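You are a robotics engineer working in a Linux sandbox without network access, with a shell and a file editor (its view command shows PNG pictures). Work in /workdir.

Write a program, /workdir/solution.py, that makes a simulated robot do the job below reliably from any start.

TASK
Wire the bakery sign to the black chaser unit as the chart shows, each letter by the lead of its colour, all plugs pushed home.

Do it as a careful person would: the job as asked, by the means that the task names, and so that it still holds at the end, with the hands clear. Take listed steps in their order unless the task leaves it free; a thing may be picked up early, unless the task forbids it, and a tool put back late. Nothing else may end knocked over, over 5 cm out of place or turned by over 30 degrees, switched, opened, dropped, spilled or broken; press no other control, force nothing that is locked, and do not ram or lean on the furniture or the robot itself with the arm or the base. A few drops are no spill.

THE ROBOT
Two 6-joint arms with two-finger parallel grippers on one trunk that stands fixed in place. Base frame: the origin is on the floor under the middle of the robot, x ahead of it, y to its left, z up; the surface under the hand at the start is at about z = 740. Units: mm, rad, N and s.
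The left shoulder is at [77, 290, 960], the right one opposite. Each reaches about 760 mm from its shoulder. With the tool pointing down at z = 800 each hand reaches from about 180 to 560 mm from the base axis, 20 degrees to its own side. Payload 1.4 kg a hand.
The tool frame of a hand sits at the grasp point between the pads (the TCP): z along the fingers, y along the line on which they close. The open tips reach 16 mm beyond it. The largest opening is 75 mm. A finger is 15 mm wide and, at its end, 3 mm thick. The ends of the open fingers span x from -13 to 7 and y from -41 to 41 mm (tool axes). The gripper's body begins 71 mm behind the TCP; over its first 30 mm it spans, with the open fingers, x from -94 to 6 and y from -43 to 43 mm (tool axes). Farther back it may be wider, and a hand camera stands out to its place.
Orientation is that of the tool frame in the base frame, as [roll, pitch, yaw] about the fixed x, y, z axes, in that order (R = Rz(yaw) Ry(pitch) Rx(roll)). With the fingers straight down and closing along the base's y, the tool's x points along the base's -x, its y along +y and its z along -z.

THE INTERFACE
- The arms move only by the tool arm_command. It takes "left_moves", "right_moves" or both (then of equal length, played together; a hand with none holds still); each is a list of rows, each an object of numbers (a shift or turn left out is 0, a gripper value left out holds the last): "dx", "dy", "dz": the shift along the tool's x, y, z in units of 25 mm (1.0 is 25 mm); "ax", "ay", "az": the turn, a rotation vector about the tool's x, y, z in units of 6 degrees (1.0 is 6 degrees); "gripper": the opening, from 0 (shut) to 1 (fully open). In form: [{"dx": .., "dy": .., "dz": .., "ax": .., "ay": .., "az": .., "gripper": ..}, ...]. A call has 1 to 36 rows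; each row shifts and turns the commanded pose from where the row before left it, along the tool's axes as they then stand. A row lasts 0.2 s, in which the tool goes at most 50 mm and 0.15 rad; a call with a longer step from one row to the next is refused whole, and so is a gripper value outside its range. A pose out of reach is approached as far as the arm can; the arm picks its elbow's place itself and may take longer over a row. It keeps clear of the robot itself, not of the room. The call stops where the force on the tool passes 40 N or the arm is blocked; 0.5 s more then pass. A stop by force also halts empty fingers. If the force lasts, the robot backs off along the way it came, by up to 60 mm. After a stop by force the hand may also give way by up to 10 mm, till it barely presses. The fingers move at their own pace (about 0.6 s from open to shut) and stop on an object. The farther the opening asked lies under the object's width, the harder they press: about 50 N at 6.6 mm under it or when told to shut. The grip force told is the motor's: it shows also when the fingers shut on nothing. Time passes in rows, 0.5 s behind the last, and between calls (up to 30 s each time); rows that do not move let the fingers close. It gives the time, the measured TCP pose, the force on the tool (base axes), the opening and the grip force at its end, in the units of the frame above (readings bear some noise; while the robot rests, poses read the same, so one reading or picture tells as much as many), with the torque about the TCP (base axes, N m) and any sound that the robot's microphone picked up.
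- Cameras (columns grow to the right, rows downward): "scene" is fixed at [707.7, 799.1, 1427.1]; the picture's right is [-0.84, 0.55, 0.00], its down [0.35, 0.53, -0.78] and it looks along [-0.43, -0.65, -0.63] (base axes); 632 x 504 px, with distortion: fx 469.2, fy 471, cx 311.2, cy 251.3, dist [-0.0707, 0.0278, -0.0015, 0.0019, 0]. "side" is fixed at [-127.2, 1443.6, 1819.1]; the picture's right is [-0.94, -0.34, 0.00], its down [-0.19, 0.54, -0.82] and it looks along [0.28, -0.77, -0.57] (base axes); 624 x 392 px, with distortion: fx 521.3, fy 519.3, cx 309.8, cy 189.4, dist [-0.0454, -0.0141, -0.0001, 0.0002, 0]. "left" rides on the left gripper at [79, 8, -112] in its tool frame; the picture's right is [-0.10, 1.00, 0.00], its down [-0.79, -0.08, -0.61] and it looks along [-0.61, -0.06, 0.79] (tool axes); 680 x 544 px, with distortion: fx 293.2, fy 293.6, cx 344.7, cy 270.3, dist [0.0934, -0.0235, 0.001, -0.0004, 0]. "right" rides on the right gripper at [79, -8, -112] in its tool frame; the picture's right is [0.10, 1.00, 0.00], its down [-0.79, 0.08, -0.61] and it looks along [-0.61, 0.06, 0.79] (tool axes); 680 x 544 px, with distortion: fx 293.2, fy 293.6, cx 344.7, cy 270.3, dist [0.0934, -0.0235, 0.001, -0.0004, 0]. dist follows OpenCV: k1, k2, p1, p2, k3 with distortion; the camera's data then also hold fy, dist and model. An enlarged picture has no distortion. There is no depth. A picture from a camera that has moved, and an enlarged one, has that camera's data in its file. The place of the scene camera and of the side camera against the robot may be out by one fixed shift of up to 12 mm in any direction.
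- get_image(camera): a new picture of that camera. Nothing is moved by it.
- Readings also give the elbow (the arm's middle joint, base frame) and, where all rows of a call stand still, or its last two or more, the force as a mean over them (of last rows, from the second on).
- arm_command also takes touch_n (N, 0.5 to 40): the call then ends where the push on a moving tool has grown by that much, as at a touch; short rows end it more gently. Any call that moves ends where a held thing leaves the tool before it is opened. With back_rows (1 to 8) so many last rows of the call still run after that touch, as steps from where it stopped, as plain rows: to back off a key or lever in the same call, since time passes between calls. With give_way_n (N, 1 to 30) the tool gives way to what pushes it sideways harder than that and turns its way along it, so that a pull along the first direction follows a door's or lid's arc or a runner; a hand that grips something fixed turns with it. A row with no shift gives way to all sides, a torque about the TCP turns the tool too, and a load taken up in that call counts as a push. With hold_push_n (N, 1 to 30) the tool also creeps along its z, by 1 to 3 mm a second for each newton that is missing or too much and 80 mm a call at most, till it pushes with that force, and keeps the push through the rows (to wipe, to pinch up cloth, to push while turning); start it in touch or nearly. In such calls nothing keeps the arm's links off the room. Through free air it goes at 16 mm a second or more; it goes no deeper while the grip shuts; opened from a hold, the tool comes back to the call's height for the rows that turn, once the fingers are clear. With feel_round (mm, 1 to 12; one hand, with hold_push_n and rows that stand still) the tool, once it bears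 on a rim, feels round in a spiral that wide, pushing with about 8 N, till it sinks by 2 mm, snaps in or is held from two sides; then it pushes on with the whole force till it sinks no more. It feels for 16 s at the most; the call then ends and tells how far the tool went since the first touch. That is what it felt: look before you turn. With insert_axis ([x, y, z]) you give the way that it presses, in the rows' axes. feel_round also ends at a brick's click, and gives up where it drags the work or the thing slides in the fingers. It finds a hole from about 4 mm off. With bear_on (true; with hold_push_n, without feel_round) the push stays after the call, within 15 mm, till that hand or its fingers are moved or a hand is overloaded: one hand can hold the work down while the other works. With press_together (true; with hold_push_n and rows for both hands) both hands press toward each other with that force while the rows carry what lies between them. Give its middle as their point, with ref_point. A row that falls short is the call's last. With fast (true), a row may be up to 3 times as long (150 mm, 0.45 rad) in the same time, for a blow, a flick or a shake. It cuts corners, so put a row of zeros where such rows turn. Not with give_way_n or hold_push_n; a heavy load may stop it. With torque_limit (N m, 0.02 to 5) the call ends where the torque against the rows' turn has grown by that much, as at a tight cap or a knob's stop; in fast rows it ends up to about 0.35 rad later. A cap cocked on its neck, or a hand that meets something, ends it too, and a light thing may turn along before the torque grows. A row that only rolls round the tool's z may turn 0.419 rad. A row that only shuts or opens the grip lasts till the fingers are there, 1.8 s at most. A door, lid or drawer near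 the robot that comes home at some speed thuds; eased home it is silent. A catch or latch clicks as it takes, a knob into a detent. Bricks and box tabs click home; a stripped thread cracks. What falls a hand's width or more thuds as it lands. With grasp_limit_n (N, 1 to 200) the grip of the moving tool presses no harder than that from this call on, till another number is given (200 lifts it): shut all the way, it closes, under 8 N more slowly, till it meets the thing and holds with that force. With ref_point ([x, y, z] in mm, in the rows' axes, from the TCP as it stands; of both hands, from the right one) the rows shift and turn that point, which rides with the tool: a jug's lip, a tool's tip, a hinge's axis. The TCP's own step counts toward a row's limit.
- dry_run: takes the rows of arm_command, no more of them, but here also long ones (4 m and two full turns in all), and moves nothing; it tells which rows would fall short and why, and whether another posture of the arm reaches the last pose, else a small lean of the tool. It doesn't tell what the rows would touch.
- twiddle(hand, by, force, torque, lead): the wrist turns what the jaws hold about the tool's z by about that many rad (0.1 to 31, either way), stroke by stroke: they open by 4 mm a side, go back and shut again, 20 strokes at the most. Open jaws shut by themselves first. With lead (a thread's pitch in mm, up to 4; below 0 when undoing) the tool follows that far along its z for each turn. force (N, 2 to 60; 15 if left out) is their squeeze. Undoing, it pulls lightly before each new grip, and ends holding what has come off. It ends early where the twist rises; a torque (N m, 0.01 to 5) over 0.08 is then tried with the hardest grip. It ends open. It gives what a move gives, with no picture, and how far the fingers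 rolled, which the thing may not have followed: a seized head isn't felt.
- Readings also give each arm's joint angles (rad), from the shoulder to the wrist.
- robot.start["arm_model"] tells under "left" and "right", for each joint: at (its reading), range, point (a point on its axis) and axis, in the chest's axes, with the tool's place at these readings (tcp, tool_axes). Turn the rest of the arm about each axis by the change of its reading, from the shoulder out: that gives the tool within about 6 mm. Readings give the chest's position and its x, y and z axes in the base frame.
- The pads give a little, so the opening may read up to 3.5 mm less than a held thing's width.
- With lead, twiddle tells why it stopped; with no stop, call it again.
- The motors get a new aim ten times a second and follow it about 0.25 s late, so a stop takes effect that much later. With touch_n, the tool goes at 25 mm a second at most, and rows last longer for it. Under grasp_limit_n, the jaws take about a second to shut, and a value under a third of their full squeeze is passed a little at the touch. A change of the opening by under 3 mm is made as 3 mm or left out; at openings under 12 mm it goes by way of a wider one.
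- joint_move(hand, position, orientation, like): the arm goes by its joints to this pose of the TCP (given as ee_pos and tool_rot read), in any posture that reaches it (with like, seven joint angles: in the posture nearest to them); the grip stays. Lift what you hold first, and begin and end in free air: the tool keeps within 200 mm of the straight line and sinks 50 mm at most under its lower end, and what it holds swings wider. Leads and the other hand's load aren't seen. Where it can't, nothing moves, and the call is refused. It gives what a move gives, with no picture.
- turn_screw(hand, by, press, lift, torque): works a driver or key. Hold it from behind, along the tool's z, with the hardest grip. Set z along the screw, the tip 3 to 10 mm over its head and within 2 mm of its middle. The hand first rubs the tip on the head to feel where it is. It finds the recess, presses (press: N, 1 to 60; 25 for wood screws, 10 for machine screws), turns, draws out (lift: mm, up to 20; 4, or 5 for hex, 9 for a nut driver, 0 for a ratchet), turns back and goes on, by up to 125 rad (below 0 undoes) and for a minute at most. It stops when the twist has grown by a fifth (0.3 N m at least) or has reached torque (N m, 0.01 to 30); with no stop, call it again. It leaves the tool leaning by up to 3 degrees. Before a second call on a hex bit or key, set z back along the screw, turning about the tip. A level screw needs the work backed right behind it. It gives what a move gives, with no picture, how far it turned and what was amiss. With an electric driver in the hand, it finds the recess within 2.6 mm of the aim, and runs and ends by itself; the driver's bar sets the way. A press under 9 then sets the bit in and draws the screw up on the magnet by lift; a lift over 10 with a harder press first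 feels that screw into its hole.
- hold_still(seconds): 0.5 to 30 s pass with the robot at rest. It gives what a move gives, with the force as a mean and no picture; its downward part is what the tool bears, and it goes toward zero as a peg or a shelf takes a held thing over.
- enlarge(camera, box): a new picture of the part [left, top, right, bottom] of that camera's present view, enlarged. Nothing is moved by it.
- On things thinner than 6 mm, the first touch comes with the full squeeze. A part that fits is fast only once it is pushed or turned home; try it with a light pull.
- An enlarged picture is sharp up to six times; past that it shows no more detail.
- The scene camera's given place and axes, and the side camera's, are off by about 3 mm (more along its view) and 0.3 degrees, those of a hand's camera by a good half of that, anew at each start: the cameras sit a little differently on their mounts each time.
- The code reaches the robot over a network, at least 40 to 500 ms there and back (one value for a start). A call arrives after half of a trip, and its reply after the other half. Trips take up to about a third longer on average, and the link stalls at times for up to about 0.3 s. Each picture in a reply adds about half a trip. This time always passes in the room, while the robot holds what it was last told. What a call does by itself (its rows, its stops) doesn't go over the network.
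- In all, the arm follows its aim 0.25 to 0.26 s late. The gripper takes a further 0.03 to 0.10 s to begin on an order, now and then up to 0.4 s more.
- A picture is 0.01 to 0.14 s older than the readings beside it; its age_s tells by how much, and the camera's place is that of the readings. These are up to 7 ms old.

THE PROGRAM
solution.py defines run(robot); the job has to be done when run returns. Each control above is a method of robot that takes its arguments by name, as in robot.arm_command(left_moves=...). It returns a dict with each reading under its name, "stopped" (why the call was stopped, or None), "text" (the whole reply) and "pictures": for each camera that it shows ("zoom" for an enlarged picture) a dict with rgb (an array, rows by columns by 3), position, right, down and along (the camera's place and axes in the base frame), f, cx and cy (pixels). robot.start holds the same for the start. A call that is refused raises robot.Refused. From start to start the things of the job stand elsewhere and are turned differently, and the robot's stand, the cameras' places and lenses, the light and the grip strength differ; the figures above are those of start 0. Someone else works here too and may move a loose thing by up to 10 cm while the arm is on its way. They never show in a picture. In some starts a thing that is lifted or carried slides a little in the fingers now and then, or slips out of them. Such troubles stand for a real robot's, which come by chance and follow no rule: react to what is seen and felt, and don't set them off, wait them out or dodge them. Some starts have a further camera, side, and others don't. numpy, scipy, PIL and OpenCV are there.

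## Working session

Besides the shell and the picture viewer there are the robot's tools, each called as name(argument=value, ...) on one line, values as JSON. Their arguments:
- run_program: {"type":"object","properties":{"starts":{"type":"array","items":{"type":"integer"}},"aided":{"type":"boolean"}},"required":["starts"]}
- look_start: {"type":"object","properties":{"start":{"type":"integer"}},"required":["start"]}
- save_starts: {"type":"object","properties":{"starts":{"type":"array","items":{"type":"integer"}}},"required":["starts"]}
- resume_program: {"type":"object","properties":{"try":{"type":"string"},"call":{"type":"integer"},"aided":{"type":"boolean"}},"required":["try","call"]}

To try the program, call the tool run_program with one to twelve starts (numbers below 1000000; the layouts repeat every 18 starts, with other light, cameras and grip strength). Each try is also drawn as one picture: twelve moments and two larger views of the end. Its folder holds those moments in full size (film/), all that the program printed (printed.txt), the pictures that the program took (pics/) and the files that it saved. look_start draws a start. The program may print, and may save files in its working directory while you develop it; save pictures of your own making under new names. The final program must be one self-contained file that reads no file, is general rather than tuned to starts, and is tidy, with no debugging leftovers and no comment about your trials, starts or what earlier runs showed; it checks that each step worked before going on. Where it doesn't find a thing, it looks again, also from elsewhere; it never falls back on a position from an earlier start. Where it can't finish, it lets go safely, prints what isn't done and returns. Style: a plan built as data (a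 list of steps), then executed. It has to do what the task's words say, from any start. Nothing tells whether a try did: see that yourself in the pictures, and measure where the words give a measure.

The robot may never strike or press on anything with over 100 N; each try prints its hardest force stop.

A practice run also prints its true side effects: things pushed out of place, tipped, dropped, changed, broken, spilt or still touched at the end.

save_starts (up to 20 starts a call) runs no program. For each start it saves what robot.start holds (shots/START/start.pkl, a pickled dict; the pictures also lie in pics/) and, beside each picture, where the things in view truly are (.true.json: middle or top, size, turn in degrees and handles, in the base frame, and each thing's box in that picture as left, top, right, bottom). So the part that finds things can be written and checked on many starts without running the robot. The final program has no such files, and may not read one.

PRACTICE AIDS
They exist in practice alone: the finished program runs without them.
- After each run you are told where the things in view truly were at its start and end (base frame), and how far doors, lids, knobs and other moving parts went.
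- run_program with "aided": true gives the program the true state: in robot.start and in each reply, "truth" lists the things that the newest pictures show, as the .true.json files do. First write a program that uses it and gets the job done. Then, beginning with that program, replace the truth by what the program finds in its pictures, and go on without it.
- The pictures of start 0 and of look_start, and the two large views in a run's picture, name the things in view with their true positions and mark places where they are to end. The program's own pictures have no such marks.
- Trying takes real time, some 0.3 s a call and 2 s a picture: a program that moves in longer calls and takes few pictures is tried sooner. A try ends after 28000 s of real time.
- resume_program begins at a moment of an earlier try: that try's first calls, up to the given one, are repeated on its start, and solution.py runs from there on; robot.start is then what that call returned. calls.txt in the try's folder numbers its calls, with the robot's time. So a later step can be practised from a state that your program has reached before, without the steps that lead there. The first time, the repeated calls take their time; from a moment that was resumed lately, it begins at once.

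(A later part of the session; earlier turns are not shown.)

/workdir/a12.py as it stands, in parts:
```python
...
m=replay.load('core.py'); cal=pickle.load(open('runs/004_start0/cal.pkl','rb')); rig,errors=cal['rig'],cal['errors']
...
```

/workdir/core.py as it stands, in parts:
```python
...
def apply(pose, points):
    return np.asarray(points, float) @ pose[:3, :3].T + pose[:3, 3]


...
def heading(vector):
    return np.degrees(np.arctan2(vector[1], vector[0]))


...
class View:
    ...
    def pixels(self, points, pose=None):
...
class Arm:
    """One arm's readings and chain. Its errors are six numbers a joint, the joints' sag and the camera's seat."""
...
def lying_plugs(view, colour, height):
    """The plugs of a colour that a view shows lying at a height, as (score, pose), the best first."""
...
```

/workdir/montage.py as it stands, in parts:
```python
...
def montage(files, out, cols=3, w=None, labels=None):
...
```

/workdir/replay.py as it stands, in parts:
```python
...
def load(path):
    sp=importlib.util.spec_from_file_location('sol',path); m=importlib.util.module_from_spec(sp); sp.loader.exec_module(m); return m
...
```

```bash
cd /workdir; cat src/40_plug.py; cat dev.py
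```

```text
# ---------------------------------------------------------------- a plug, and its pose from its colour and outline

# A plug's frame lies amid its body: x toward the pin, y and z across the flats.
BODY = np.array([13.9, 6.37, 6.37])
ROUNDING = 2.2
PIN_END, PIN_RADIUS = 23.0, 2.7
PIN_RINGS = np.array([[20.8, PIN_RADIUS], [PIN_END, 1.35]])
RELIEF_END, RELIEF_RADII = -23.0, (4.25, 3.0)
CORNERS = np.array([[i, j, k] for i in (-1, 1) for j in (-1, 1) for k in (-1, 1)], float)
BENCH_TONE = np.array([1.14, 1.0, 0.74])
HUES = {"red": (0, 11), "orange": (24, 9), "yellow": (48, 11), "green": (137, 35), "blue": (221, 25)}
COLOURS = list(HUES) + ["white"]


def units(vectors):
    return vectors / np.linalg.norm(vectors, axis=-1, keepdims=True)


def ramp(values, low, high):
    return np.clip((values - low) / (high - low), 0, 1)


def bench_colour(rgb):
    """The colour that the bench top has in a picture."""
    pixels = rgb[::3, ::3].reshape(-1, 3).astype(np.float32)
    ratios = pixels / (pixels[:, 1:2] + 1) / BENCH_TONE
    tan = (np.abs(ratios - 1).max(1) < 0.14) & (pixels[:, 1] > 60)
    return np.median(pixels[tan], axis=0) if tan.sum() > 200 else 150 * BENCH_TONE


def tint(view, colour):
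    """For each pixel how well it fits a lead's colour, from 0 to 1."""
    rgb = cv2.GaussianBlur(view.rgb.astype(np.float32), (0, 0), 0.7) * view.arm.balance.astype(np.float32)
    hue, strength, value = cv2.split(cv2.cvtColor(rgb, cv2.COLOR_RGB2HSV))
    light = value / np.float32((bench_colour(view.rgb) * view.arm.balance).max())
    if colour == "white":
        return ramp(strength, 0.26, 0.16) * ramp(light, 0.5, 0.8)
    middle, width = HUES[colour]
    least = 0.45 if colour in ("orange", "yellow") else 0.25
    vivid = np.maximum(ramp(strength, least, least + 0.2), ramp(strength * light, least, least + 0.25))
    return ramp(np.abs(wrapped(hue - middle)), 1.4 * width, 0.8 * width) * vivid * ramp(value, 12, 30)


def sample(image, pixels):
    table = pixels.reshape(-1, pixels.shape[-2], 2).astype(np.float32)
    return cv2.remap(image, table, None, cv2.INTER_LINEAR, borderMode=cv2.BORDER_REPLICATE).astype(np.float32)


def behind_body(points, eye, margin):
    """Whether the line of sight through each point crosses the plug's body (all in the plug's frame)."""
    rays = points - eye
    rays = np.where(np.abs(rays) < 1e-9, 1e-9, rays)
    a, b = (-BODY - margin - eye) / rays, (BODY + margin - eye) / rays
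    return np.minimum(a, b).max(-1) < np.maximum(a, b).min(-1)


def outline(eye):
    """Points of a plug's outline as seen from eye, their outward normals, and which of them are the pin's."""
    corners = CORNERS * (BODY - ROUNDING)
    sight = unit(-eye)
    across = unit(np.cross(sight, np.eye(3)[np.abs(sight).argmin()]))
    drawn = (corners - eye) @ np.array([across, np.cross(sight, across)]).T / ((corners - eye) @ sight)[:, None]
    ring = corners[cv2.convexHull(drawn.astype(np.float32), returnPoints=False).ravel()]
    ahead = np.roll(ring, -1, 0)
    sides = units(np.cross(ahead - ring, ring - eye))
    sides *= np.sign((sides * ring).sum(1))[:, None]
    side = unit(np.cross(X, eye))
    points, normals = [], []
    for a, b, normal, before in zip(ring, ahead, sides, np.roll(sides, 1, 0)):
        shares = np.linspace(0, 1, int(np.linalg.norm(np.cross(b - a, sight)) / 1.2) + 2)
        for place, out in [(a, unit(normal + before))] + [(a + share * (b - a), normal) for share in shares]:
            place = place + ROUNDING * out
            if place[0] > 0 or abs(out[0]) < 0.3 or abs(side @ place) > RELIEF_RADII[0] + 0.6:
                points.append(place)
                normals.append(out)
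    body = len(points)
    for sign in (-1, 1):
        for x in np.arange(RELIEF_END + 1, -BODY[0], 1.2):
            points.append(X * x + sign * side * np.interp(-x, (BODY[0], -RELIEF_END), RELIEF_RADII))
            normals.append(sign * side)
    relief = len(points)
    for sign in (-1, 1):
        for x in np.arange(BODY[0] + 1, PIN_RINGS[0, 0], 1.0):
            points.append(X * x + sign * side * PIN_RADIUS)
            normals.append(sign * side)
    out = unit(np.cross(side, X * PIN_END - eye))
    out *= np.sign(out[0])
    for swing in (-1.2, -0.6, -0.3, -0.1, 0.1, 0.3, 0.6, 1.2):
        normal = unit(out + swing * side)
        outward = normal - X * normal[0]
        x, radius = PIN_RINGS[(PIN_RINGS @ [normal[0], np.linalg.norm(outward)]).argmax()]
        points.append(X * x + radius * unit(outward))
        normals.append(normal)
    points, normals, index = np.array(points), np.array(normals), np.arange(len(points))
    free = (index < body) | ~behind_body(points, eye, 0.0)
    return points[free], normals[free], (index >= relief)[free]


def match_plug(view, tinted, pose, shifts, band):
    """The best of some shifts of a pose by where the plug's colour ends, and its score."""
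    points, normals, pin = outline(apply(inv(pose), view.pose[:3, 3]))
    points, normals = points[~pin], normals[~pin]
    lengthwise = np.abs(normals[:, 0]) > 0.5
    weights = np.where(lengthwise, 0.45 / lengthwise.sum(), 0.55 / (~lengthwise).sum())
    stem = np.outer([-20, -23, -26, 22, 25, 28], X)
    probes = np.vstack([points - band * normals, points + band * normals, stem])
    weights = np.r_[weights, -weights, np.sign(stem[:, 0]) * -0.08]
    scores = sample(tinted, view.pixels(apply(pose, probes) + shifts[:, None])) @ weights / 1.24
    return float(scores.max()), moved(pose, shifts[scores.argmax()])


def edge_offsets(view, tinted, points, normals, pin, reach):
    """How far along each normal the plug's edge lies (mm), and how sharp it is."""
    rays = points - view.pose[:3, 3]
    pixel = np.linalg.norm(rays.mean(0)) / view.lens[0, 0]
    steps = np.arange(-reach - 3 * pixel, reach + 3 * pixel, pixel / 2)
    along = units(np.cross(normals, rays))
    lines = shares = 0
    for shift in (-0.3, 0, 0.3):
        pixels = view.pixels((points + shift * along)[:, None] + steps[None, :, None] * normals[:, None])
        lines, shares = lines + sample(view.rgb, pixels) / 3, shares + sample(tinted, pixels) / 3
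    slope = np.linalg.norm(gaussian_filter1d(lines, 2.4, axis=1, order=1), axis=2)
    slope /= np.sqrt(gaussian_filter1d(lines.mean(2), 4, axis=1) + 20)
    fall = np.clip(-12 * gaussian_filter1d(shares, 5, axis=1, order=1), 0.05, 1)
    gate = np.where(pin[:, None], 1.0, fall)
    best = (slope * gate * np.exp(-0.5 * (steps / reach) ** 2))[:, 1:-1].argmax(1) + 1
    rows = np.arange(len(best))
    a, b, c = (slope[rows, best + k] for k in (-1, 0, 1))
    fraction = np.clip((a - c) / np.minimum(2 * (a - 2 * b + c), -1e-6), -1, 1)
    return steps[best] + fraction * pixel / 2, b * gate[rows, best] * view.shows(points, 4)


def beside_pads(points, eye):
    """Which points of a held plug's outline the fingers may cover (all in the tool's frame)."""
    corner = np.array([6.5, 0, 17]) - eye
    return (np.cross(corner, points - eye)[:, 1] < 0) & (np.abs(points[:, 1]) > 5)


def fit_plug(view, tinted, guess, spread, reaches=(1.5, 1.0, 0.6, 0.4, 0.4), tool=None):
    """The plug's pose near a guess that fits the edges in a view, and the share of its outline that was found."""
    pose = guess
    for reach in reaches:
        points, normals, pin = outline(apply(inv(pose), view.pose[:3, 3]))
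        if tool is not None:
            seen = ~beside_pads(apply(inv(tool) @ pose, points), apply(inv(tool), view.pose[:3, 3]))
            points, normals, pin = points[seen], normals[seen], pin[seen]
        misses, sharp = edge_offsets(view, tinted, apply(pose, points), normals @ pose[:3, :3].T, pin, reach)
        slopes, weights = np.c_[np.cross(points, normals), normals], ramp(sharp, 0.03, 0.15)
        gone = np.r_[turn_of(inv(guess) @ pose), apply(inv(guess), pose[:3, 3])]
        change = np.zeros(6)
        for scale in (1.0, 0.5, 0.25, 0.2, 0.2):
            trust = weights / (1 + ((misses - slopes @ change) / (scale * max(reach, 0.7))) ** 2) / (0.3 * reach) ** 2
            change = np.linalg.solve(slopes.T @ (slopes * trust[:, None]) + np.diag(spread ** -2.0),
                                     slopes.T @ (trust * misses) - gone / spread ** 2)
        pose = pose @ frame(change[3:], turn(change[:3]))
    return float(np.mean((weights > 0.2) & (np.abs(misses - slopes @ change) < 0.3))), pose


def grid(first, second, reach, step):
    steps = np.arange(-reach, reach + step / 2, step)
    return (steps[:, None, None] * first + steps[None, :, None] * second).reshape(-1, 3)


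def lying(place, direction):
    """A plug that lies flat with its pin toward a direction (degrees)."""
    return frame(place, turn(Z * np.radians(direction)))


def held(x, z, angle):
    """A plug between the pads, in the tool's frame; its pin is turned from the fingers' way toward the camera."""
    return frame([x, 0, z], turn(Y * np.radians(angle - 90)))


def held_angle(hold):
    return np.degrees(np.arctan2(hold[0, 0], hold[2, 0]))


def lying_plugs(view, colour, height):
    """The plugs of a colour that a view shows lying at a height, as (score, pose), the best first."""
    tinted = tint(view, colour)
    below = np.r_[view.pose[:2, 3], height]
    image, places = view.flat(below, X, Y, 330, 330, 1.0, tinted)
    body = cv2.erode(cv2.blur(image, (3, 3)), disc(3)) > 0.4
    found = []
    for place, area, width, length in blobs(body, places):
        if 25 < area < 900 and max(width, length) < 70:
            shifts = grid(X, Y, 2 * (max(width, length) // 6 + 2), 2)
            score, pose = max((match_plug(view, tinted, lying(place, d), shifts, 2.0) for d in range(0, 360, 12)),
                              key=lambda match: match[0])
            finer = [lying(pose[:3, 3], heading(pose[:3, 0]) + d) for d in (-6, -3, 0, 3, 6)]
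            found.append(max((match_plug(view, tinted, p, grid(X, Y, 2, 0.7), 1.8) for p in finer), key=lambda m: m[0]))
    return sorted(found, key=lambda match: -match[0])


def held_plug(view, colour, tool, guess, swing, reach):
    """The pose in the tool's frame of a held plug that may be swing degrees and reach mm off a guess."""
    tinted = tint(view, colour)
    sight = unit(apply(tool, guess[:3, 3]) - view.pose[:3, 3])
    shifts = grid(unit(np.cross(tool[:3, 1], sight)), 2 * sight, reach, 0.7)
    shifts = shifts[np.abs(shifts @ sight) <= reach]
    fits = []
    for angle in held_angle(guess) + np.arange(-swing, swing + 1, 8):
        score, pose = match_plug(view, tinted, tool @ held(*guess[[0, 2], 3], angle), shifts, 0.8)
        quality, pose = fit_plug(view, tinted, pose, np.array([0.01, 0.1, 0.01, 3, 0.7, 3]), tool=tool)
        fits.append((quality + score, quality, inv(tool) @ pose))
    return max(fits, key=lambda fit: fit[0])[1:]

# ---- development only
import pickle, time as _time, traceback as _tb
np.set_printoptions(precision=1, suppress=True, linewidth=200)
_LOG = []
RESUME = None
def log(*a):
    _LOG.append('%4d ' % len(REC.calls) + ' '.join(('%.2f' % x if isinstance(x, float) else str(x)) for x in a))
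def _pack(r):
    r = dict(r)
    if r.get('pictures'): r['pictures'] = {c: dict(p, rgb=None, png=cv2.imencode('.png', p['rgb'])[1]) for c, p in r['pictures'].items()}
    return r
def _unpack(r):
    r = dict(r)
    if r.get('pictures'): r['pictures'] = {c: dict(p, rgb=cv2.imdecode(p['png'], 1)) for c, p in r['pictures'].items()}
    return r
class Recorder:
    def __init__(s, robot):
        s._r = robot; s.start = robot.start; s.Refused = robot.Refused; s.calls = []; s.old = []; s.time = 0
        if RESUME:
            d = pickle.load(open('/workdir/runs/%s/rec.pkl' % RESUME[0], 'rb')); s.start = d['start']; s.old = d['calls'][:RESUME[1]]
        s.truth = s.start.get('truth')
    def __getattr__(s, name):
        def call(**k):
            if len(s.calls) < len(s.old):
                n, k, r = s.old[len(s.calls)]
                assert n == name, 'replay diverged at %d: %s, not %s' % (len(s.calls) + 1, name, n)
                s.calls.append((n, k, r)); r = _unpack(r)
            else:
                r = getattr(s._r, name)(**k)
                s.calls.append((name, k, _pack(r)))
            if r.get('truth') and r.get('pictures'): s.truth = r['truth']
            if 'time' in r: s.time = r['time']
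            if r.get('stopped'): log('   [stopped: %s]' % r['stopped'])
            for line in r.get('text', '').split('\n'):
                if 'time' in r and line.split(':')[0] not in ('time', 'chest position', 'chest axes', 'stopped') and not line.startswith(('left_', 'right_', 'hardest press', 'stops so far', 'stopped in')) and 'joints allow' not in line: log('   [%s]' % line[:300])
            return r
        return call
    def save(s):
        pickle.dump(dict(start=s.start, calls=s.calls), open('rec.pkl', 'wb'))
        open('log.txt', 'w').write('\n'.join(_LOG) + '\n')
def wrap(fn):
    def run(robot):
        rec = Recorder(robot); globals()['REC'] = rec
        try: fn(rec)
        except Exception:
            log(_tb.format_exc()); print(_tb.format_exc()[-600:])
        finally: rec.save()
    return run
def true_plugs(colour):
    return sorted([t for t in REC.truth if t['name'] == colour + ' barrel plug'], key=lambda t: t['centre'][0])
def box_round(view, point, mm):
    uv = view.pixels(point); half = max(57, mm * view.lens[0, 0] / np.linalg.norm(point - view.pose[:3, 3]))
    return [uv[0] - half, uv[1] - half * .8, uv[0] + half, uv[1] + half * .8]
def zoom(c, arm, point, mm):
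    v = View(REC.start['pictures'][arm.name]); v.pose = arm.pose @ arm.eye @ arm.seat
    b = np.clip(box_round(v, np.array(point, float), mm), 0, [679, 543, 679, 543])
    return c.look(arm, b)
def aim(arm, eye, at, up=Z):
    """tool pose whose camera is at eye and looks at a point (12 degrees above the fingertips in the picture)"""
    z = unit(np.array(at, float) - eye); x = unit(np.cross(up, z)); y = np.cross(z, x)
    return frame(eye, np.array([x, y, z]).T) @ frame((0, 0, 0), turn(X * -0.35)) @ inv(arm.eye)
def st(arm, tag=''):
    p = arm.pose; e = Rotation.from_matrix(p[:3, :3] @ np.diag([-1., 1, -1])).as_euler('ZYX', degrees=True)
    log(tag, arm.name, p[:3, 3], e * [1, -1, 1], 'F', arm.force, 'w', arm.width)
def zoomplug(c, arm, pose, pad=7):
    v = View(REC.start['pictures'][arm.name]); v.pose = arm.pose @ arm.eye @ arm.seat
    uv = v.pixels(apply(pose, CORNERS * [23.5 + pad, 6.5 + pad, 6.5 + pad]))
    return c.look(arm, np.clip(np.r_[uv.min(0), uv.max(0)], 0, [679, 543, 679, 543]))
def held(x, z, g):
    g = np.radians(g); a = np.array([np.sin(g), 0, np.cos(g)]); return frame([x, 0, z], np.array([a, Y, np.cross(a, Y)]).T)
def in_hand(c, arm, H, wide=False):
    T = arm.pose; v = zoomplug(c, arm, T @ H, 12 if wide else 6)
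    def hidden(P): q = apply(inv(T), P); return (q[:, 0] < 7) & (q[:, 2] < 17) & (np.abs(q[:, 1]) > 5)
    starts = [H] if not wide else [about(np.array([-3, 0, 11.]), Y * np.radians(d)) @ H @ frame([s, 0, 0]) for d in (-30, -15, 0, 15, 30, 45, 60) for s in (-4, 0, 4)]
    pose, q = max((fit_plug([v], T @ S, np.array((.02, .2, .03, 3, .7, 3)), hidden, reaches=(3, 2.5, 1.5, 1, .6, .4, .4)) for S in starts), key=lambda r: r[1]); H = inv(T) @ pose
    log('in hand', H[:3, 3], float(np.degrees(np.arctan2(H[0, 0], H[2, 0]))), float(np.degrees(H[1, 0])), float(q)); return H
def begin(robot):
    c = Cell(robot)
    for a in c.arms.values(): c.park(a)
    first = c.find_rig()
    for a in [first] + [a for a in c.arms.values() if a is not first]:
        c.tour(a); c.park(a)
    return c, c.arms['left'], c.arms['right']
```

```bash
cd /workdir; cat head9.py; echo ------; cat e9.py | tail -n +1 | head -80; echo ------; cat e10.py | tail -50; echo -----; cat replay.py; cat a12.py; ls runs; ls shots/0 shots/0/pics; nproc
```

```text
RESUME = ('015_start0', 63)
def main(robot):
    c, L, R = begin(robot)
    P = frame([316, 290.5, 746.5], turn(Z * np.radians(184)))
    H = held(3, 11, 90)
    def G(P): return hand_pose(P[:3, 3], heading(P[:3, 0]) + 180) @ frame(-H[:3, 3])
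    c.go(L, moved(G(P), Z * 25), grip=32)
    v = zoomplug(c, L, P); P, q = fit_plug([v], P, np.array([.01, .01, .1, 4, 4, .5]), reaches=(5, 3, 2, 1, .6, .4)); log(P[:3, 3], float(q), v.rgb.shape)
    H = held(5, 11, 90)
    c.go(L, moved(G(P), Z * 6), step=8); c.settle(L, G(P)); log(apart(L.pose, G(P)))
    c.grip(L, 0, grasp_limit_n=8); st(L, 'shut')
    c.go(L, moved(G(P), Z * 60), step=15); H = in_hand(c, L, H)
    hold = np.array([-3, 0, 11.])
    def at(x, z, t): return c.at_rig([x, 112, z], 0, t) @ frame(-hold)
    def where(tag): st(L, tag); log('   hold', apply(inv(c.rig) @ L.pose, hold), 'lag', np.degrees(L.aim - L.joints - L.bias), c.reply['left_grasp_force'])
    c.go(L, hand_pose([300, 250, 880], 0, 20), at(78, 50, 28), step=20); c.go(L, at(74, -12, 28), step=15); where('before wall')
    for i in range(2): c.grip(L, 0, grasp_limit_n=1); log(c.reply['left_grasp_force'], L.width, c.reply['time'])
    for x, z, t in ((62, -4, 27), (54, 3, 22), (49, 7, 12), (48, 7, 5)):
        c.go(L, at(x, z, t), step=3, swing=0.06, push=-X * 2.5, point=hold); where('pivot')
    c.grip(L, 0, grasp_limit_n=200); where('hard')
    c.go(L, at(56, 10, 5), at(56, 70, 10), step=10); H = in_hand(c, L, held(0, 19, 20), True)
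    H = moved(held(-6.0, 19.1, 21), Y * 0.6)
    S = c.rig @ frame(CHASER_SOCKETS[3], turn(Z * np.radians(-60)) @ np.array([-Z, Y, X]).T)
    nose = apply(H, [PIN_END, 0, 0])
    def T(gap, dx=0, dy=0): return moved(S @ frame([-PIN_END - gap, 0, 0]) @ inv(H), [dx, dy, 0])
    def tip(): return apply(inv(c.rig) @ L.pose, nose) - CHASER_SOCKETS[3]
    def tell(tag): log(tag, 'tip', tip(), 'F', L.force, 'lag', np.degrees(L.aim - L.joints - L.bias), 'w', L.width)
    c.go(L, T(40), T(15), step=15); log('marks', c.sight(c.look(L)))
    c.go(R, aim(R, apply(c.rig, [10, -260, 70]), apply(c.rig, [0, -20, 20]))); log('marks', c.sight(c.look(R)))
------
RESUME = ('013_start0', 59)
def main(robot):
    c, L, R = begin(robot)
    P = frame([316, 290.5, 746.5], turn(Z * np.radians(184)))
    H = held(3, 11, 90)
    def G(P): return hand_pose(P[:3, 3], heading(P[:3, 0]) + 180) @ frame(-H[:3, 3])
    c.go(L, moved(G(P), Z * 25), grip=32)
    v = zoomplug(c, L, P); P, q = fit_plug([v], P, np.array([.01, .01, .1, 4, 4, .5]), reaches=(5, 3, 2, 1, .6, .4)); log(P[:3, 3], float(q), v.rgb.shape)
    H = held(5, 11, 90)
    c.go(L, moved(G(P), Z * 6), step=8); c.settle(L, G(P)); log(apart(L.pose, G(P)))
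    c.grip(L, 0, grasp_limit_n=8); st(L, 'shut')
    c.go(L, moved(G(P), Z * 60), step=15); H = in_hand(c, L, H)
    hold = np.array([-3, 0, 11.])
    def at(x, z, t): return c.at_rig([x, 112, z], 0, t) @ frame(-hold)
    def where(tag): st(L, tag); log('   hold', apply(inv(c.rig) @ L.pose, hold), 'lag', np.degrees(L.aim - L.joints - L.bias), c.reply['left_grasp_force'])
    c.go(L, hand_pose([300, 250, 880], 0, 20), at(78, 50, 28), step=20); c.go(L, at(74, -12, 28), step=15); where('before wall')
    for i in range(2): c.grip(L, 0, grasp_limit_n=1); log(c.reply['left_grasp_force'], L.width, c.reply['time'])
    for x, z, t in ((62, -4, 27), (54, 3, 22), (49, 7, 12), (48, 7, 5)):
        c.go(L, at(x, z, t), step=3, swing=0.06, push=-X * 2.5, point=hold); where('pivot')
    c.grip(L, 0, grasp_limit_n=200); where('hard')
    c.go(L, at(56, 10, 5), at(56, 70, 10), step=10); H = in_hand(c, L, held(0, 19, 20), True)
    H = moved(held(-6.0, 19.1, 21), Y * 0.6)
    S = c.rig @ frame(CHASER_SOCKETS[3], turn(Z * np.radians(-60)) @ np.array([-Z, Y, X]).T)
    nose = apply(H, [PIN_END, 0, 0])
    def T(gap, dx=0, dy=0): return moved(S @ frame([-PIN_END - gap, 0, 0]) @ inv(H), [dx, dy, 0])
    def tip(): return apply(inv(c.rig) @ L.pose, nose) - CHASER_SOCKETS[3]
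    def tell(tag): log(tag, 'tip', tip(), 'F', L.force, 'lag', np.degrees(L.aim - L.joints - L.bias), 'w', L.width)
    c.go(L, T(40), T(15), step=15); log('marks', c.sight(c.look(L)))
    c.go(R, aim(R, apply(c.rig, [10, -260, 70]), apply(c.rig, [0, -20, 20]))); log('marks', c.sight(c.look(R)))
    c.settle(L, T(3), within=0.6, tries=5, point=nose); tell('hover'); zoom(c, R, S[:3, 3] + Z * 20, 45); zoom(c, L, S[:3, 3] + Z * 10, 30)
    c.go(L, T(-3), step=3); tell('down'); zoom(c, R, S[:3, 3] + Z * 20, 45)
    for f in (2, 5, 8, 11, 15, 20, 26):
        c.go(L, T(min(-3, tip()[2] - 1)), step=3, push=-Z * f, point=nose); tell('push %d' % f); zoom(c, R, S[:3, 3] + Z * 20, 45)
    c.go(L, L.pose, step=5, push=Z * 0); tell('relax')
    c.grip(L, 25); tell('open'); c.go(L, moved(L.pose, Z * 50), step=10); zoom(c, R, S[:3, 3] + Z * 20, 45); c.look(L)
run = wrap(main)
------
RESUME = ('015_start0', 63)
def main(robot):
    c, L, R = begin(robot)
    P = frame([316, 290.5, 746.5], turn(Z * np.radians(184)))
    H = held(3, 11, 90)
    def G(P): return hand_pose(P[:3, 3], heading(P[:3, 0]) + 180) @ frame(-H[:3, 3])
    c.go(L, moved(G(P), Z * 25), grip=32)
    v = zoomplug(c, L, P); P, q = fit_plug([v], P, np.array([.01, .01, .1, 4, 4, .5]), reaches=(5, 3, 2, 1, .6, .4)); log(P[:3, 3], float(q), v.rgb.shape)
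    H = held(5, 11, 90)
    c.go(L, moved(G(P), Z * 6), step=8); c.settle(L, G(P)); log(apart(L.pose, G(P)))
    c.grip(L, 0, grasp_limit_n=8); st(L, 'shut')
    c.go(L, moved(G(P), Z * 60), step=15); H = in_hand(c, L, H)
    hold = np.array([-3, 0, 11.])
    def at(x, z, t): return c.at_rig([x, 112, z], 0, t) @ frame(-hold)
    def where(tag): st(L, tag); log('   hold', apply(inv(c.rig) @ L.pose, hold), 'lag', np.degrees(L.aim - L.joints - L.bias), c.reply['left_grasp_force'])
    c.go(L, hand_pose([300, 250, 880], 0, 20), at(78, 50, 28), step=20); c.go(L, at(74, -12, 28), step=15); where('before wall')
    for i in range(2): c.grip(L, 0, grasp_limit_n=1); log(c.reply['left_grasp_force'], L.width, c.reply['time'])
    for x, z, t in ((62, -4, 27), (54, 3, 22), (49, 7, 12), (48, 7, 5)):
        c.go(L, at(x, z, t), step=3, swing=0.06, push=-X * 2.5, point=hold); where('pivot')
    c.grip(L, 0, grasp_limit_n=200); where('hard')
    c.go(L, at(56, 10, 5), at(56, 70, 10), step=10); H = in_hand(c, L, held(0, 19, 20), True)
    H = moved(held(-6.0, 19.1, 21), Y * 0.6)
    S = c.rig @ frame(CHASER_SOCKETS[3], turn(Z * np.radians(-60)) @ np.array([-Z, Y, X]).T)
    nose = apply(H, [PIN_END, 0, 0])
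    def T(gap, dx=0, dy=0): return moved(S @ frame([-PIN_END - gap, 0, 0]) @ inv(H), [dx, dy, 0])
    def tip(): return apply(inv(c.rig) @ L.pose, nose) - CHASER_SOCKETS[3]
    def tell(tag): log(tag, 'tip', tip(), 'F', L.force, 'lag', np.degrees(L.aim - L.joints - L.bias), 'w', L.width)
    c.go(L, T(40), T(15), step=15); log('marks', c.sight(c.look(L)))
    c.go(R, aim(R, apply(c.rig, [10, -260, 70]), apply(c.rig, [0, -20, 20]))); log('marks', c.sight(c.look(R)))
    S[:3, 3] += [1.7, 0, 0]; goal = np.array([1.7, 0, 0])
    c.go(L, T(9), T(-0.5, -1.5, -1.5), step=4); tell('down')
    c.go(L, T(-0.5, -1.5, -1.5), step=4, push=-Z * 2, point=nose); tell('touch'); zoom(c, R, S[:3, 3] + Z * 20, 30)
    for f in (1, 1.5, 2, 2.5, 3, 3.5, 4):
        e = (goal - tip()) * [1, 1, 0]
        if tip()[2] < -1.3: break
        c.go(L, T(-0.5), step=2, push=-Z * 2 + unit(e) * f, point=nose); tell('slide %.1f' % f); zoom(c, R, S[:3, 3] + Z * 20, 30)
    for f in (2, 4, 6, 8, 10, 13, 16, 20, 25):
        c.go(L, T(tip()[2] + 0.25 * f - 1), step=3, push=-Z * f, point=nose); tell('push %d' % f); zoom(c, R, S[:3, 3] + Z * 20, 30)
    c.go(L, T(-9), step=5, push=Z * 0); tell('relax')
    c.grip(L, 25); tell('open'); c.go(L, moved(L.pose, Z * 50), step=10); zoom(c, R, S[:3, 3] + Z * 20, 30)
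run = wrap(main)
-----
import pickle, cv2, numpy as np, importlib.util, sys
class End(BaseException): pass
class Fake:
    class Refused(Exception): pass
    def __init__(s, folder, stop=None):
        d=pickle.load(open(folder+'/rec.pkl','rb')); s.start=d['start']; s.calls=d['calls']; s.i=0; s.stop=stop
    def __getattr__(s,name):
        def call(**k):
            if s.i>=len(s.calls) or (s.stop and s.i>=s.stop): raise End()
            n,kk,r=s.calls[s.i]; s.i+=1
            if n!=name: print('replay diverged at',s.i,n,name); raise End()
            return unpack(r)
        return call
def unpack(r):
    r=dict(r)
    if r.get('pictures'): r['pictures']={c:dict(p,rgb=cv2.imdecode(p['png'],1)) for c,p in r['pictures'].items()}
    return r
def load(path):
    sp=importlib.util.spec_from_file_location('sol',path); m=importlib.util.module_from_spec(sp); sp.loader.exec_module(m); return m
def views(folder, m, errors=None):
    """All pictures of a run as Views with the arms' state, numbered by call."""
    f=Fake(folder); arms={n:m.Arm(n,f.start) for n in m.SIDE}; out={}
    if errors:
        for n in arms: arms[n].errors=errors[n]
    for i,(n,k,r) in enumerate(f.calls):
        if 'left_ee_pos' in r:
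            for a in arms.values(): a.read(r)
        if r.get('pictures') and k.get('camera') in arms:
            r=unpack(r); v=m.View(list(r['pictures'].values())[0]); a=arms[k['camera']]
            v.arm,v.parts=a,a.error_motions(a.joints); v.pose=a.camera(v)[0]; v.truth=r.get('truth'); v.tools={n:b.pose for n,b in arms.items()}; v.width=a.width; v.zoom=n=='enlarge'
            out[i+1]=v
    return out
def save(name,im): cv2.imwrite(name,np.clip(im,0,255).astype(np.uint8)[...,::-1] if im.ndim==3 else np.clip(im,0,255).astype(np.uint8))
import pickle, numpy as np, cv2, replay, montage, time
np.set_printoptions(precision=2,suppress=True,linewidth=200)
m=replay.load('core.py'); cal=pickle.load(open('runs/004_start0/cal.pkl','rb')); rig,errors=cal['rig'],cal['errors']
def draw(v,pose,r=14):
    im=np.ascontiguousarray(v.rgb[...,::-1]); p,n,pin=m.outline(m.apply(m.inv(pose),v.pose[:3,3]))
    for uv,k in zip(v.pixels(m.apply(pose,p)),pin): cv2.circle(im,tuple(int(x*8) for x in uv),r,(255,0,255) if k else (0,255,255),-1,cv2.LINE_AA,3)
    return im
def desc(H): return '%s g %.1f yaw %.1f tip %s'%(H[:3,3],m.held_angle(H),np.degrees(H[1,0]),m.apply(H,[m.PIN_END,0,0]))
if __name__=='__main__':
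    ims=[]
    for run,ids in (('013',(48,59,62,66)),('017',(75,85,94,103))):
        V=replay.views('runs/%s_start0'%run,m,errors)
        for i in ids:
            v=V[i]; T=v.tools['left']; t=time.time()
            q,H=m.held_plug(v,'blue',T,m.held(5,11,90) if i==48 else m.held(-3,18,35),16 if i==48 else 40,10)
            print(run,i,round(q,2),desc(H),round(time.time()-t,2)); ims.append(draw(v,T@H))
    montage.montage(ims,'v/m.png',4,470,[str(i) for i in range(len(ims))])
002_start0
003_start0
003_start4
003_start7
004_start0
005_start0
006_start0
007_start0
008_start0
009_start0
010_start0
010_start4
011_start0
012_start0
013_start0
014_start0
015_start0
016_start0
017_start0
018_start0
019_start0
020_start0
021_start0
shots/0:
pics
start.pkl

shots/0/pics:
000_left.json
000_left.png
000_left.true.json
000_right.json
000_right.png
000_right.true.json
000_scene.json
000_scene.png
000_scene.true.json
000_side.json
000_side.png
000_side.true.json
2
```

View /workdir/start0/pics/000_scene.png

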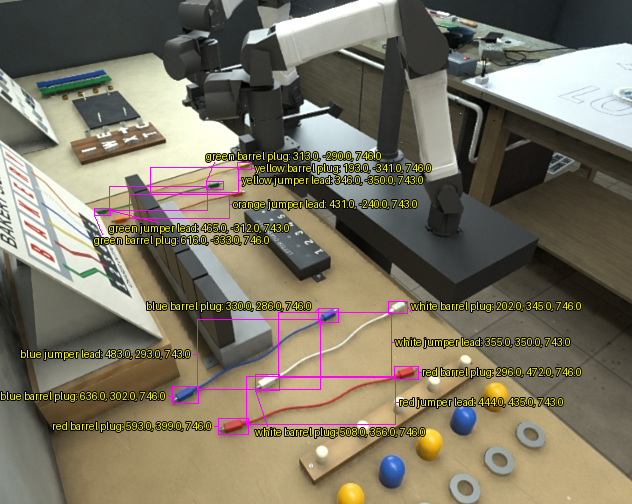

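```bash
cd /workdir; cat > a14.py <<'EOF'
import pickle, numpy as np, cv2, replay, montage, time, json, sys
from a12 import m, draw
ims=[];tags=[]
for s in map(int,sys.argv[1:]):
    st=pickle.load(open('shots/%d/start.pkl'%s,'rb'))
    for name in m.SIDE:
        a=m.Arm(name,st); v=a.first; v.arm=a
        tr=json.load(open('shots/%d/pics/000_%s.true.json'%(s,name)))
        tr=tr if isinstance(tr,list) else tr.get('things',tr)
        im=np.ascontiguousarray(v.rgb[...,::-1]); out=[]
        for col in m.COLOURS:
            t=time.time(); f=m.lying_plugs(v,col,746.4)
            for sc,p in f:
                if sc>0.3:
                    out.append('%s %.2f (%.0f %.0f) %.0f'%(col,sc,p[0,3],p[1,3],m.heading(p[:3,0])))
                    uv=v.pixels(m.apply(p,[[0,0,0],[30,0,0]])).astype(int); cv2.arrowedLine(im,tuple(map(int,uv[0])),tuple(map(int,uv[1])),(255,0,255),1); cv2.putText(im,'%s %.2f'%(col[0],sc),tuple(map(int,uv[0]+8)),0,.4,(0,0,0),1)
        print(s,name,'; '.join(out))
        print('    true', '; '.join('%s (%.0f %.0f)'%(t['name'].split()[0],*t['centre'][:2]) for t in tr if 'plug' in t['name']))
        ims.append(im);tags.append('%d %s'%(s,name))
montage.montage(ims,'v/m.png',3,640,tags)
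EOF
time python3 a14.py 0 3 9
```

```text
0 left blue 0.96 (327 268) -174; white 0.97 (501 346) 9; white 0.51 (498 291) 51; white 0.40 (272 -17) 156
    true green (313 -290); green (616 -333); red (296 472); red (593 399); yellow (193 -341); yellow (499 -359); blue (330 286); blue (636 302); white (202 345); white (508 356)
0 right orange 0.99 (288 -222) 171; orange 0.48 (387 -246) -168; orange 0.46 (369 -236) 3; green 0.94 (322 -301) 174; white 0.39 (255 14) 60
    true green (313 -290); green (616 -333); red (296 472); red (593 399); yellow (193 -341); yellow (499 -359); blue (330 286); blue (636 302); white (202 345); white (508 356)
3 left red 0.53 (410 305) -159; yellow 0.69 (439 603) -141; blue 0.91 (334 331) 177; white 0.77 (289 462) 168; white 0.66 (469 530) -159; white 0.60 (311 530) 12; white 0.59 (454 664) -114; white 0.57 (392 529) 33; white 0.55 (313 669) -75; white 0.51 (368 679) -159; white 0.51 (233 154) -81; white 0.48 (511 682) -144; white 0.45 (459 421) -36
    true green (412 -218); green (705 -297); red (413 304); red (708 367); yellow (292 -339); yellow (598 -357); blue (337 333); blue (640 332); white (298 463); white (596 391)
3 right orange 0.73 (427 -268) -165; orange 0.48 (523 -234) -156; yellow 0.96 (292 -328) 177; green 0.88 (415 -209) 162; white 0.53 (372 -41) -174; white 0.53 (431 42) -84; white 0.46 (373 2) -177; white 0.41 (373 96) -150; white 0.41 (426 72) 90; white 0.40 (361 38) 60; white 0.36 (364 130) 36
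    true green (412 -218); green (705 -297); red (413 304); red (708 367); yellow (292 -339); yellow (598 -357); blue (337 333); blue (640 332); white (298 463); white (596 391)
9 left red 0.96 (351 385) 165; yellow 0.73 (408 556) -147; blue 0.96 (256 286) -177; white 0.87 (259 366) 180; white 0.72 (514 492) -171; white 0.61 (431 490) 24; white 0.57 (484 649) -168; white 0.54 (421 629) -108; white 0.53 (252 626) -132; white 0.52 (352 488) -144; white 0.52 (266 485) 12; white 0.45 (328 640) -153; white 0.31 (177 470) -6; white 0.30 (185 288) 93
    true green (405 -251); green (697 -337); red (343 376); red (638 297); yellow (299 -257); yellow (591 -348); blue (245 280); blue (552 272); white (252 361); white (559 357)
9 right orange 0.51 (406 -305) -3; green 0.81 (391 -250) 153; white 0.71 (423 -724) -15; white 0.66 (424 -794) 0; white 0.62 (484 -787) 102; white 0.59 (476 -714) 150
    true green (405 -251); green (697 -337); red (343 376); red (638 297); yellow (299 -257); yellow (591 -348); blue (245 280); blue (552 272); white (252 361); white (559 357)
real	0m7.294s
user	0m6.422s
sys	0m0.721s
```

View /workdir/v/m.png

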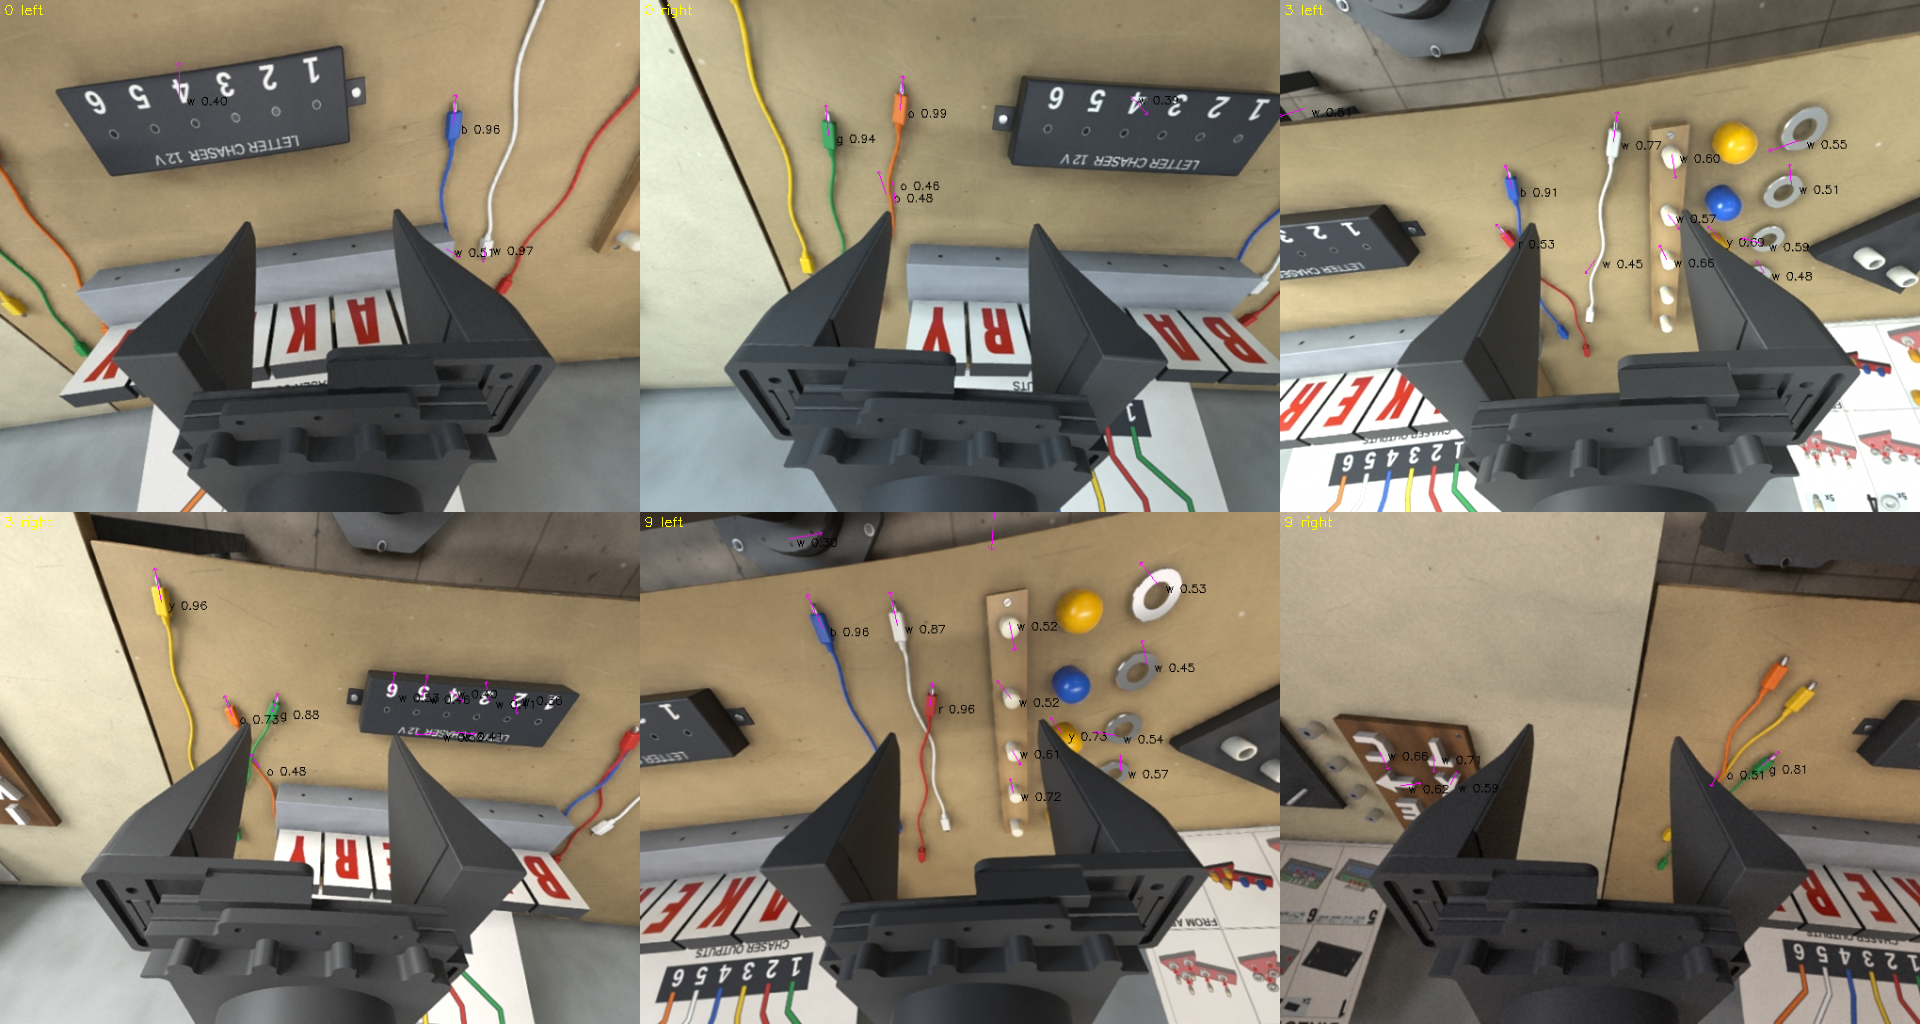

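```bash
cd /workdir; tail -32 runs/019_start0/log.txt | cut -c1-170; echo; grep -n "pivot\|hold\|in hand" runs/013_start0/log.txt | cut -c1-170 | head -20; python3 - <<'EOF'
import pickle,numpy as np
np.set_printoptions(precision=1,suppress=True,linewidth=200)
st=pickle.load(open('shots/0/start.pkl','rb'))
m=st['arm_model']['left']
for k in m: print(k,np.array(m[k]) if k!='range' else np.degrees(np.array(m[k])))
import json
for t in json.load(open('shots/0/pics/000_scene.true.json')): print({k:(np.round(v) if isinstance(v,list) and not isinstance(v[0],(dict,list,str)) else v) for k,v in t.items() if k!='box'})
EOF
```

```text
  54 pivot left [312.9 159.9 784.9] [ 1.1 21.3  0.4] F [ 1.5 -1.3 -2.9] w 13.00
  54    hold [ 49.7 114.   -0.1] lag [-0.1 -0.6 -0.2  3.3 -1.7 -0. ] 4.90
  55 pivot left [311.3 159.3 792. ] [ 1.3 11.4  0.1] F [-1.3  0.7  0.1] w 13.00
  55    hold [ 46.4 113.3   6. ] lag [ 0.2  0.7  0.1  3.3 -1.4 -0.5] 4.60
  56 pivot left [310.9 159.2 792.9] [1.1 4.4 0.3] F [-2.6  0.6 -0.4] w 13.00
  56    hold [ 44.6 113.3   6.4] lag [-0.   0.8  0.1  3.2 -1.6 -0.5] 4.60
  57 hard left [310.9 159.  793. ] [1.  4.1 0.5] F [-1.9  0.8  0.9] w 11.90
  57    hold [ 44.6 113.1   6.4] lag [-0.1  0.5  0.5  2.7 -1.6 -0.5] 50.00
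  59 in hand [-1.9  0.3 18.2] -3.58 -0.38 0.96
  61 marks 11
  63 marks 7
  64 down tip [ 0.9 -1.4 -0.2] F [0.5 1.2 3.5] lag [ 0.2  0.5  0.5 -0.6  0.3  0.2] w 11.90
  65 touch tip [ 1.8 -0.6 -0.8] F [ 2.3 -4.2  0.5] lag [-0.1  0.   0.5  0.7 -0.5 -0.2] w 11.90
  67 slide 1.0 tip [ 2.2  0.4 -0.9] F [ 0.7 -2.5  0. ] lag [-0.4  0.6  0.2  2.7 -0.  -0.4] w 11.90
  69 slide 1.5 tip [ 0.1 -1.7 -1. ] F [-1.6  3.2  1.9] lag [-0.   1.  -0.1  1.3 -1.7  0.1] w 11.90
  71 slide 2.0 tip [ 3.   1.2 -1.2] F [-3.1 -0.4  1.7] lag [-0.5  1.   0.   1.8  2.6 -0.4] w 11.90
  73 slide 2.5 tip [ 0.2 -2.4 -0.5] F [ 1.5  2.2 -1.4] lag [ 0.7 -0.1 -0.1  1.1 -2.9  0.3] w 11.90
  75 slide 3.0 tip [ 3.2  1.6 -1.1] F [-1.5 -3.  -0.3] lag [-0.8  0.5  0.4  2.8  3.5 -0.4] w 11.90
  77 slide 3.5 tip [ 0.1 -3.1 -0.7] F [4.4 1.9 2. ] lag [ 0.8 -0.1  0.3  0.2 -4.2  0.5] w 11.90
  79 slide 4.0 tip [ 2.7  2.5 -1.7] F [-4.3  1.   2.1] lag [-0.9  1.1  0.6  3.6  4.5 -0.7] w 11.90
  81 push 2 tip [ 0.8 -1.1 -2. ] F [ 1.6 -0.3  2.7] lag [ 0.   1.1  0.8  0.3 -0.4  0.4] w 11.90
  83 push 4 tip [ 1.6  0.2 -3. ] F [-0.6  0.9  4.5] lag [-0.2  1.5  0.9  1.5 -0.2  0.4] w 11.90
  85 push 6 tip [ 0.3 -0.4 -3.2] F [0.8 0.8 5. ] lag [0.1 2.  0.7 3.  0.6 0.2] w 11.90
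  87 push 8 tip [ 1.6  0.7 -3.3] F [ 0.6 -2.7  4.1] lag [-0.2  1.3  1.1  3.8  0.7 -0.3] w 11.90
  89 push 10 tip [-0.2 -0.1 -3.5] F [ 2.7 -4.3  3.9] lag [ 0.   1.7  1.5  4.7  0.7 -0.4] w 11.90
  91 push 13 tip [-0.4  2.5 -4.6] F [-3.3  1.4  6.9] lag [-0.2  2.3  1.9  5.8  0.9 -0.3] w 11.90
  93 push 16 tip [-0.8  2.6 -6.3] F [-1.6 -0.2  9.9] lag [-0.2  2.7  2.5  6.4  1.1 -0.4] w 11.90
  95 push 20 tip [-2.   2.8 -8.1] F [ 0.5 -2.5 11. ] lag [-0.3  3.7  3.1  8.2  1.2 -0.4] w 11.90
  97    [heard: snap]
  97 push 25 tip [ -4.4   5.5 -13.2] F [-0.3 -4.7 15.2] lag [-0.4  4.4  3.6 11.5  1.4 -0.4] w 11.90
  99 relax tip [ 2.7  0.1 -8.4] F [-1.1  0.3 -0.8] lag [-0.1 -0.5 -0.2 -0.7  0.3 -0.2] w 11.90
 100 open tip [ 3.  -0.7 -7.8] F [ 1.1 -1.7 -1.6] lag [-0.2 -0.5 -0.  -0.8  0.2 -0.3] w 24.80

4:  48 in hand [ 5.9 -0.3 13.3] 95.65 0.88 0.88
6:  50    hold [ 74.9 111.7 -10.4] lag [ 0.2  0.7  0.3 -0.3  0.2 -0.4] 10.50
9:  53 pivot left [324.6 158.  779.1] [ 0.9 26.9 -0.2] F [ 4.2  0.2 -1.7] w 13.00
10:  53    hold [ 62.1 111.7  -5.2] lag [ 0.7 -0.5  0.9  3.7 -1.3  0.6] 4.30
11:  54 pivot left [312.9 159.9 784.9] [ 1.1 21.3  0.4] F [ 1.5 -1.3 -2.9] w 13.00
12:  54    hold [ 49.7 114.   -0.1] lag [-0.1 -0.6 -0.2  3.3 -1.7 -0. ] 4.90
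13:  55 pivot left [311.3 159.3 792. ] [ 1.3 11.4  0.1] F [-1.3  0.7  0.1] w 13.00
14:  55    hold [ 46.4 113.3   6. ] lag [ 0.2  0.7  0.1  3.3 -1.4 -0.5] 4.60
15:  56 pivot left [310.9 159.2 792.9] [1.1 4.4 0.3] F [-2.6  0.6 -0.4] w 13.00
16:  56    hold [ 44.6 113.3   6.4] lag [-0.   0.8  0.1  3.2 -1.6 -0.5] 4.60
18:  57    hold [ 44.6 113.1   6.4] lag [-0.1  0.5  0.5  2.7 -1.6 -0.5] 50.00
19:  59 in hand [-1.9  0.3 18.2] -3.58 -0.38 0.96
22:  62 in hand [-1.9  0.4 19. ] -4.43 -2.08 1.00
27:  66 in hand [-2.3  0.5 18.6] -3.39 -2.41 1.00
at [0.5 0.3 0.  1.6 1.3 1.6 0.5]
range [[-148.  173.]
 [ -88.  118.]
 [   0.    0.]
 [   2.  175.]
 [ -88.   88.]
 [   2.  178.]
 [-118.  118.]]
point [[ 60.  300.  -40.9]
 [ 77.2 289.9   0. ]
 [ 77.2 289.9   0. ]
 [135.  256.  255.4]
 [352.5 128.4 248. ]
 [387.1 108.2 174.3]
 [353.4 128.2 138.7]]
axis [[ 0.   0.  -1. ]
 [ 0.5  0.9  0. ]
 [ 0.   0.   0. ]
 [ 0.5  0.9  0. ]
 [ 0.5  0.9  0. ]
 [ 0.9 -0.5  0. ]
 [-0.  -0.   1. ]]
slides [False False False False False False False]
tcp [310.6 128.3   7.3]
tool_axes [[-1.  0. -0.]
 [ 0.  1.  0.]
 [ 0.  0. -1.]]Traceback (most recent call last):
  File "<stdin>", line 7, in <module>
AttributeError: 'str' object has no attribute 'items'
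```

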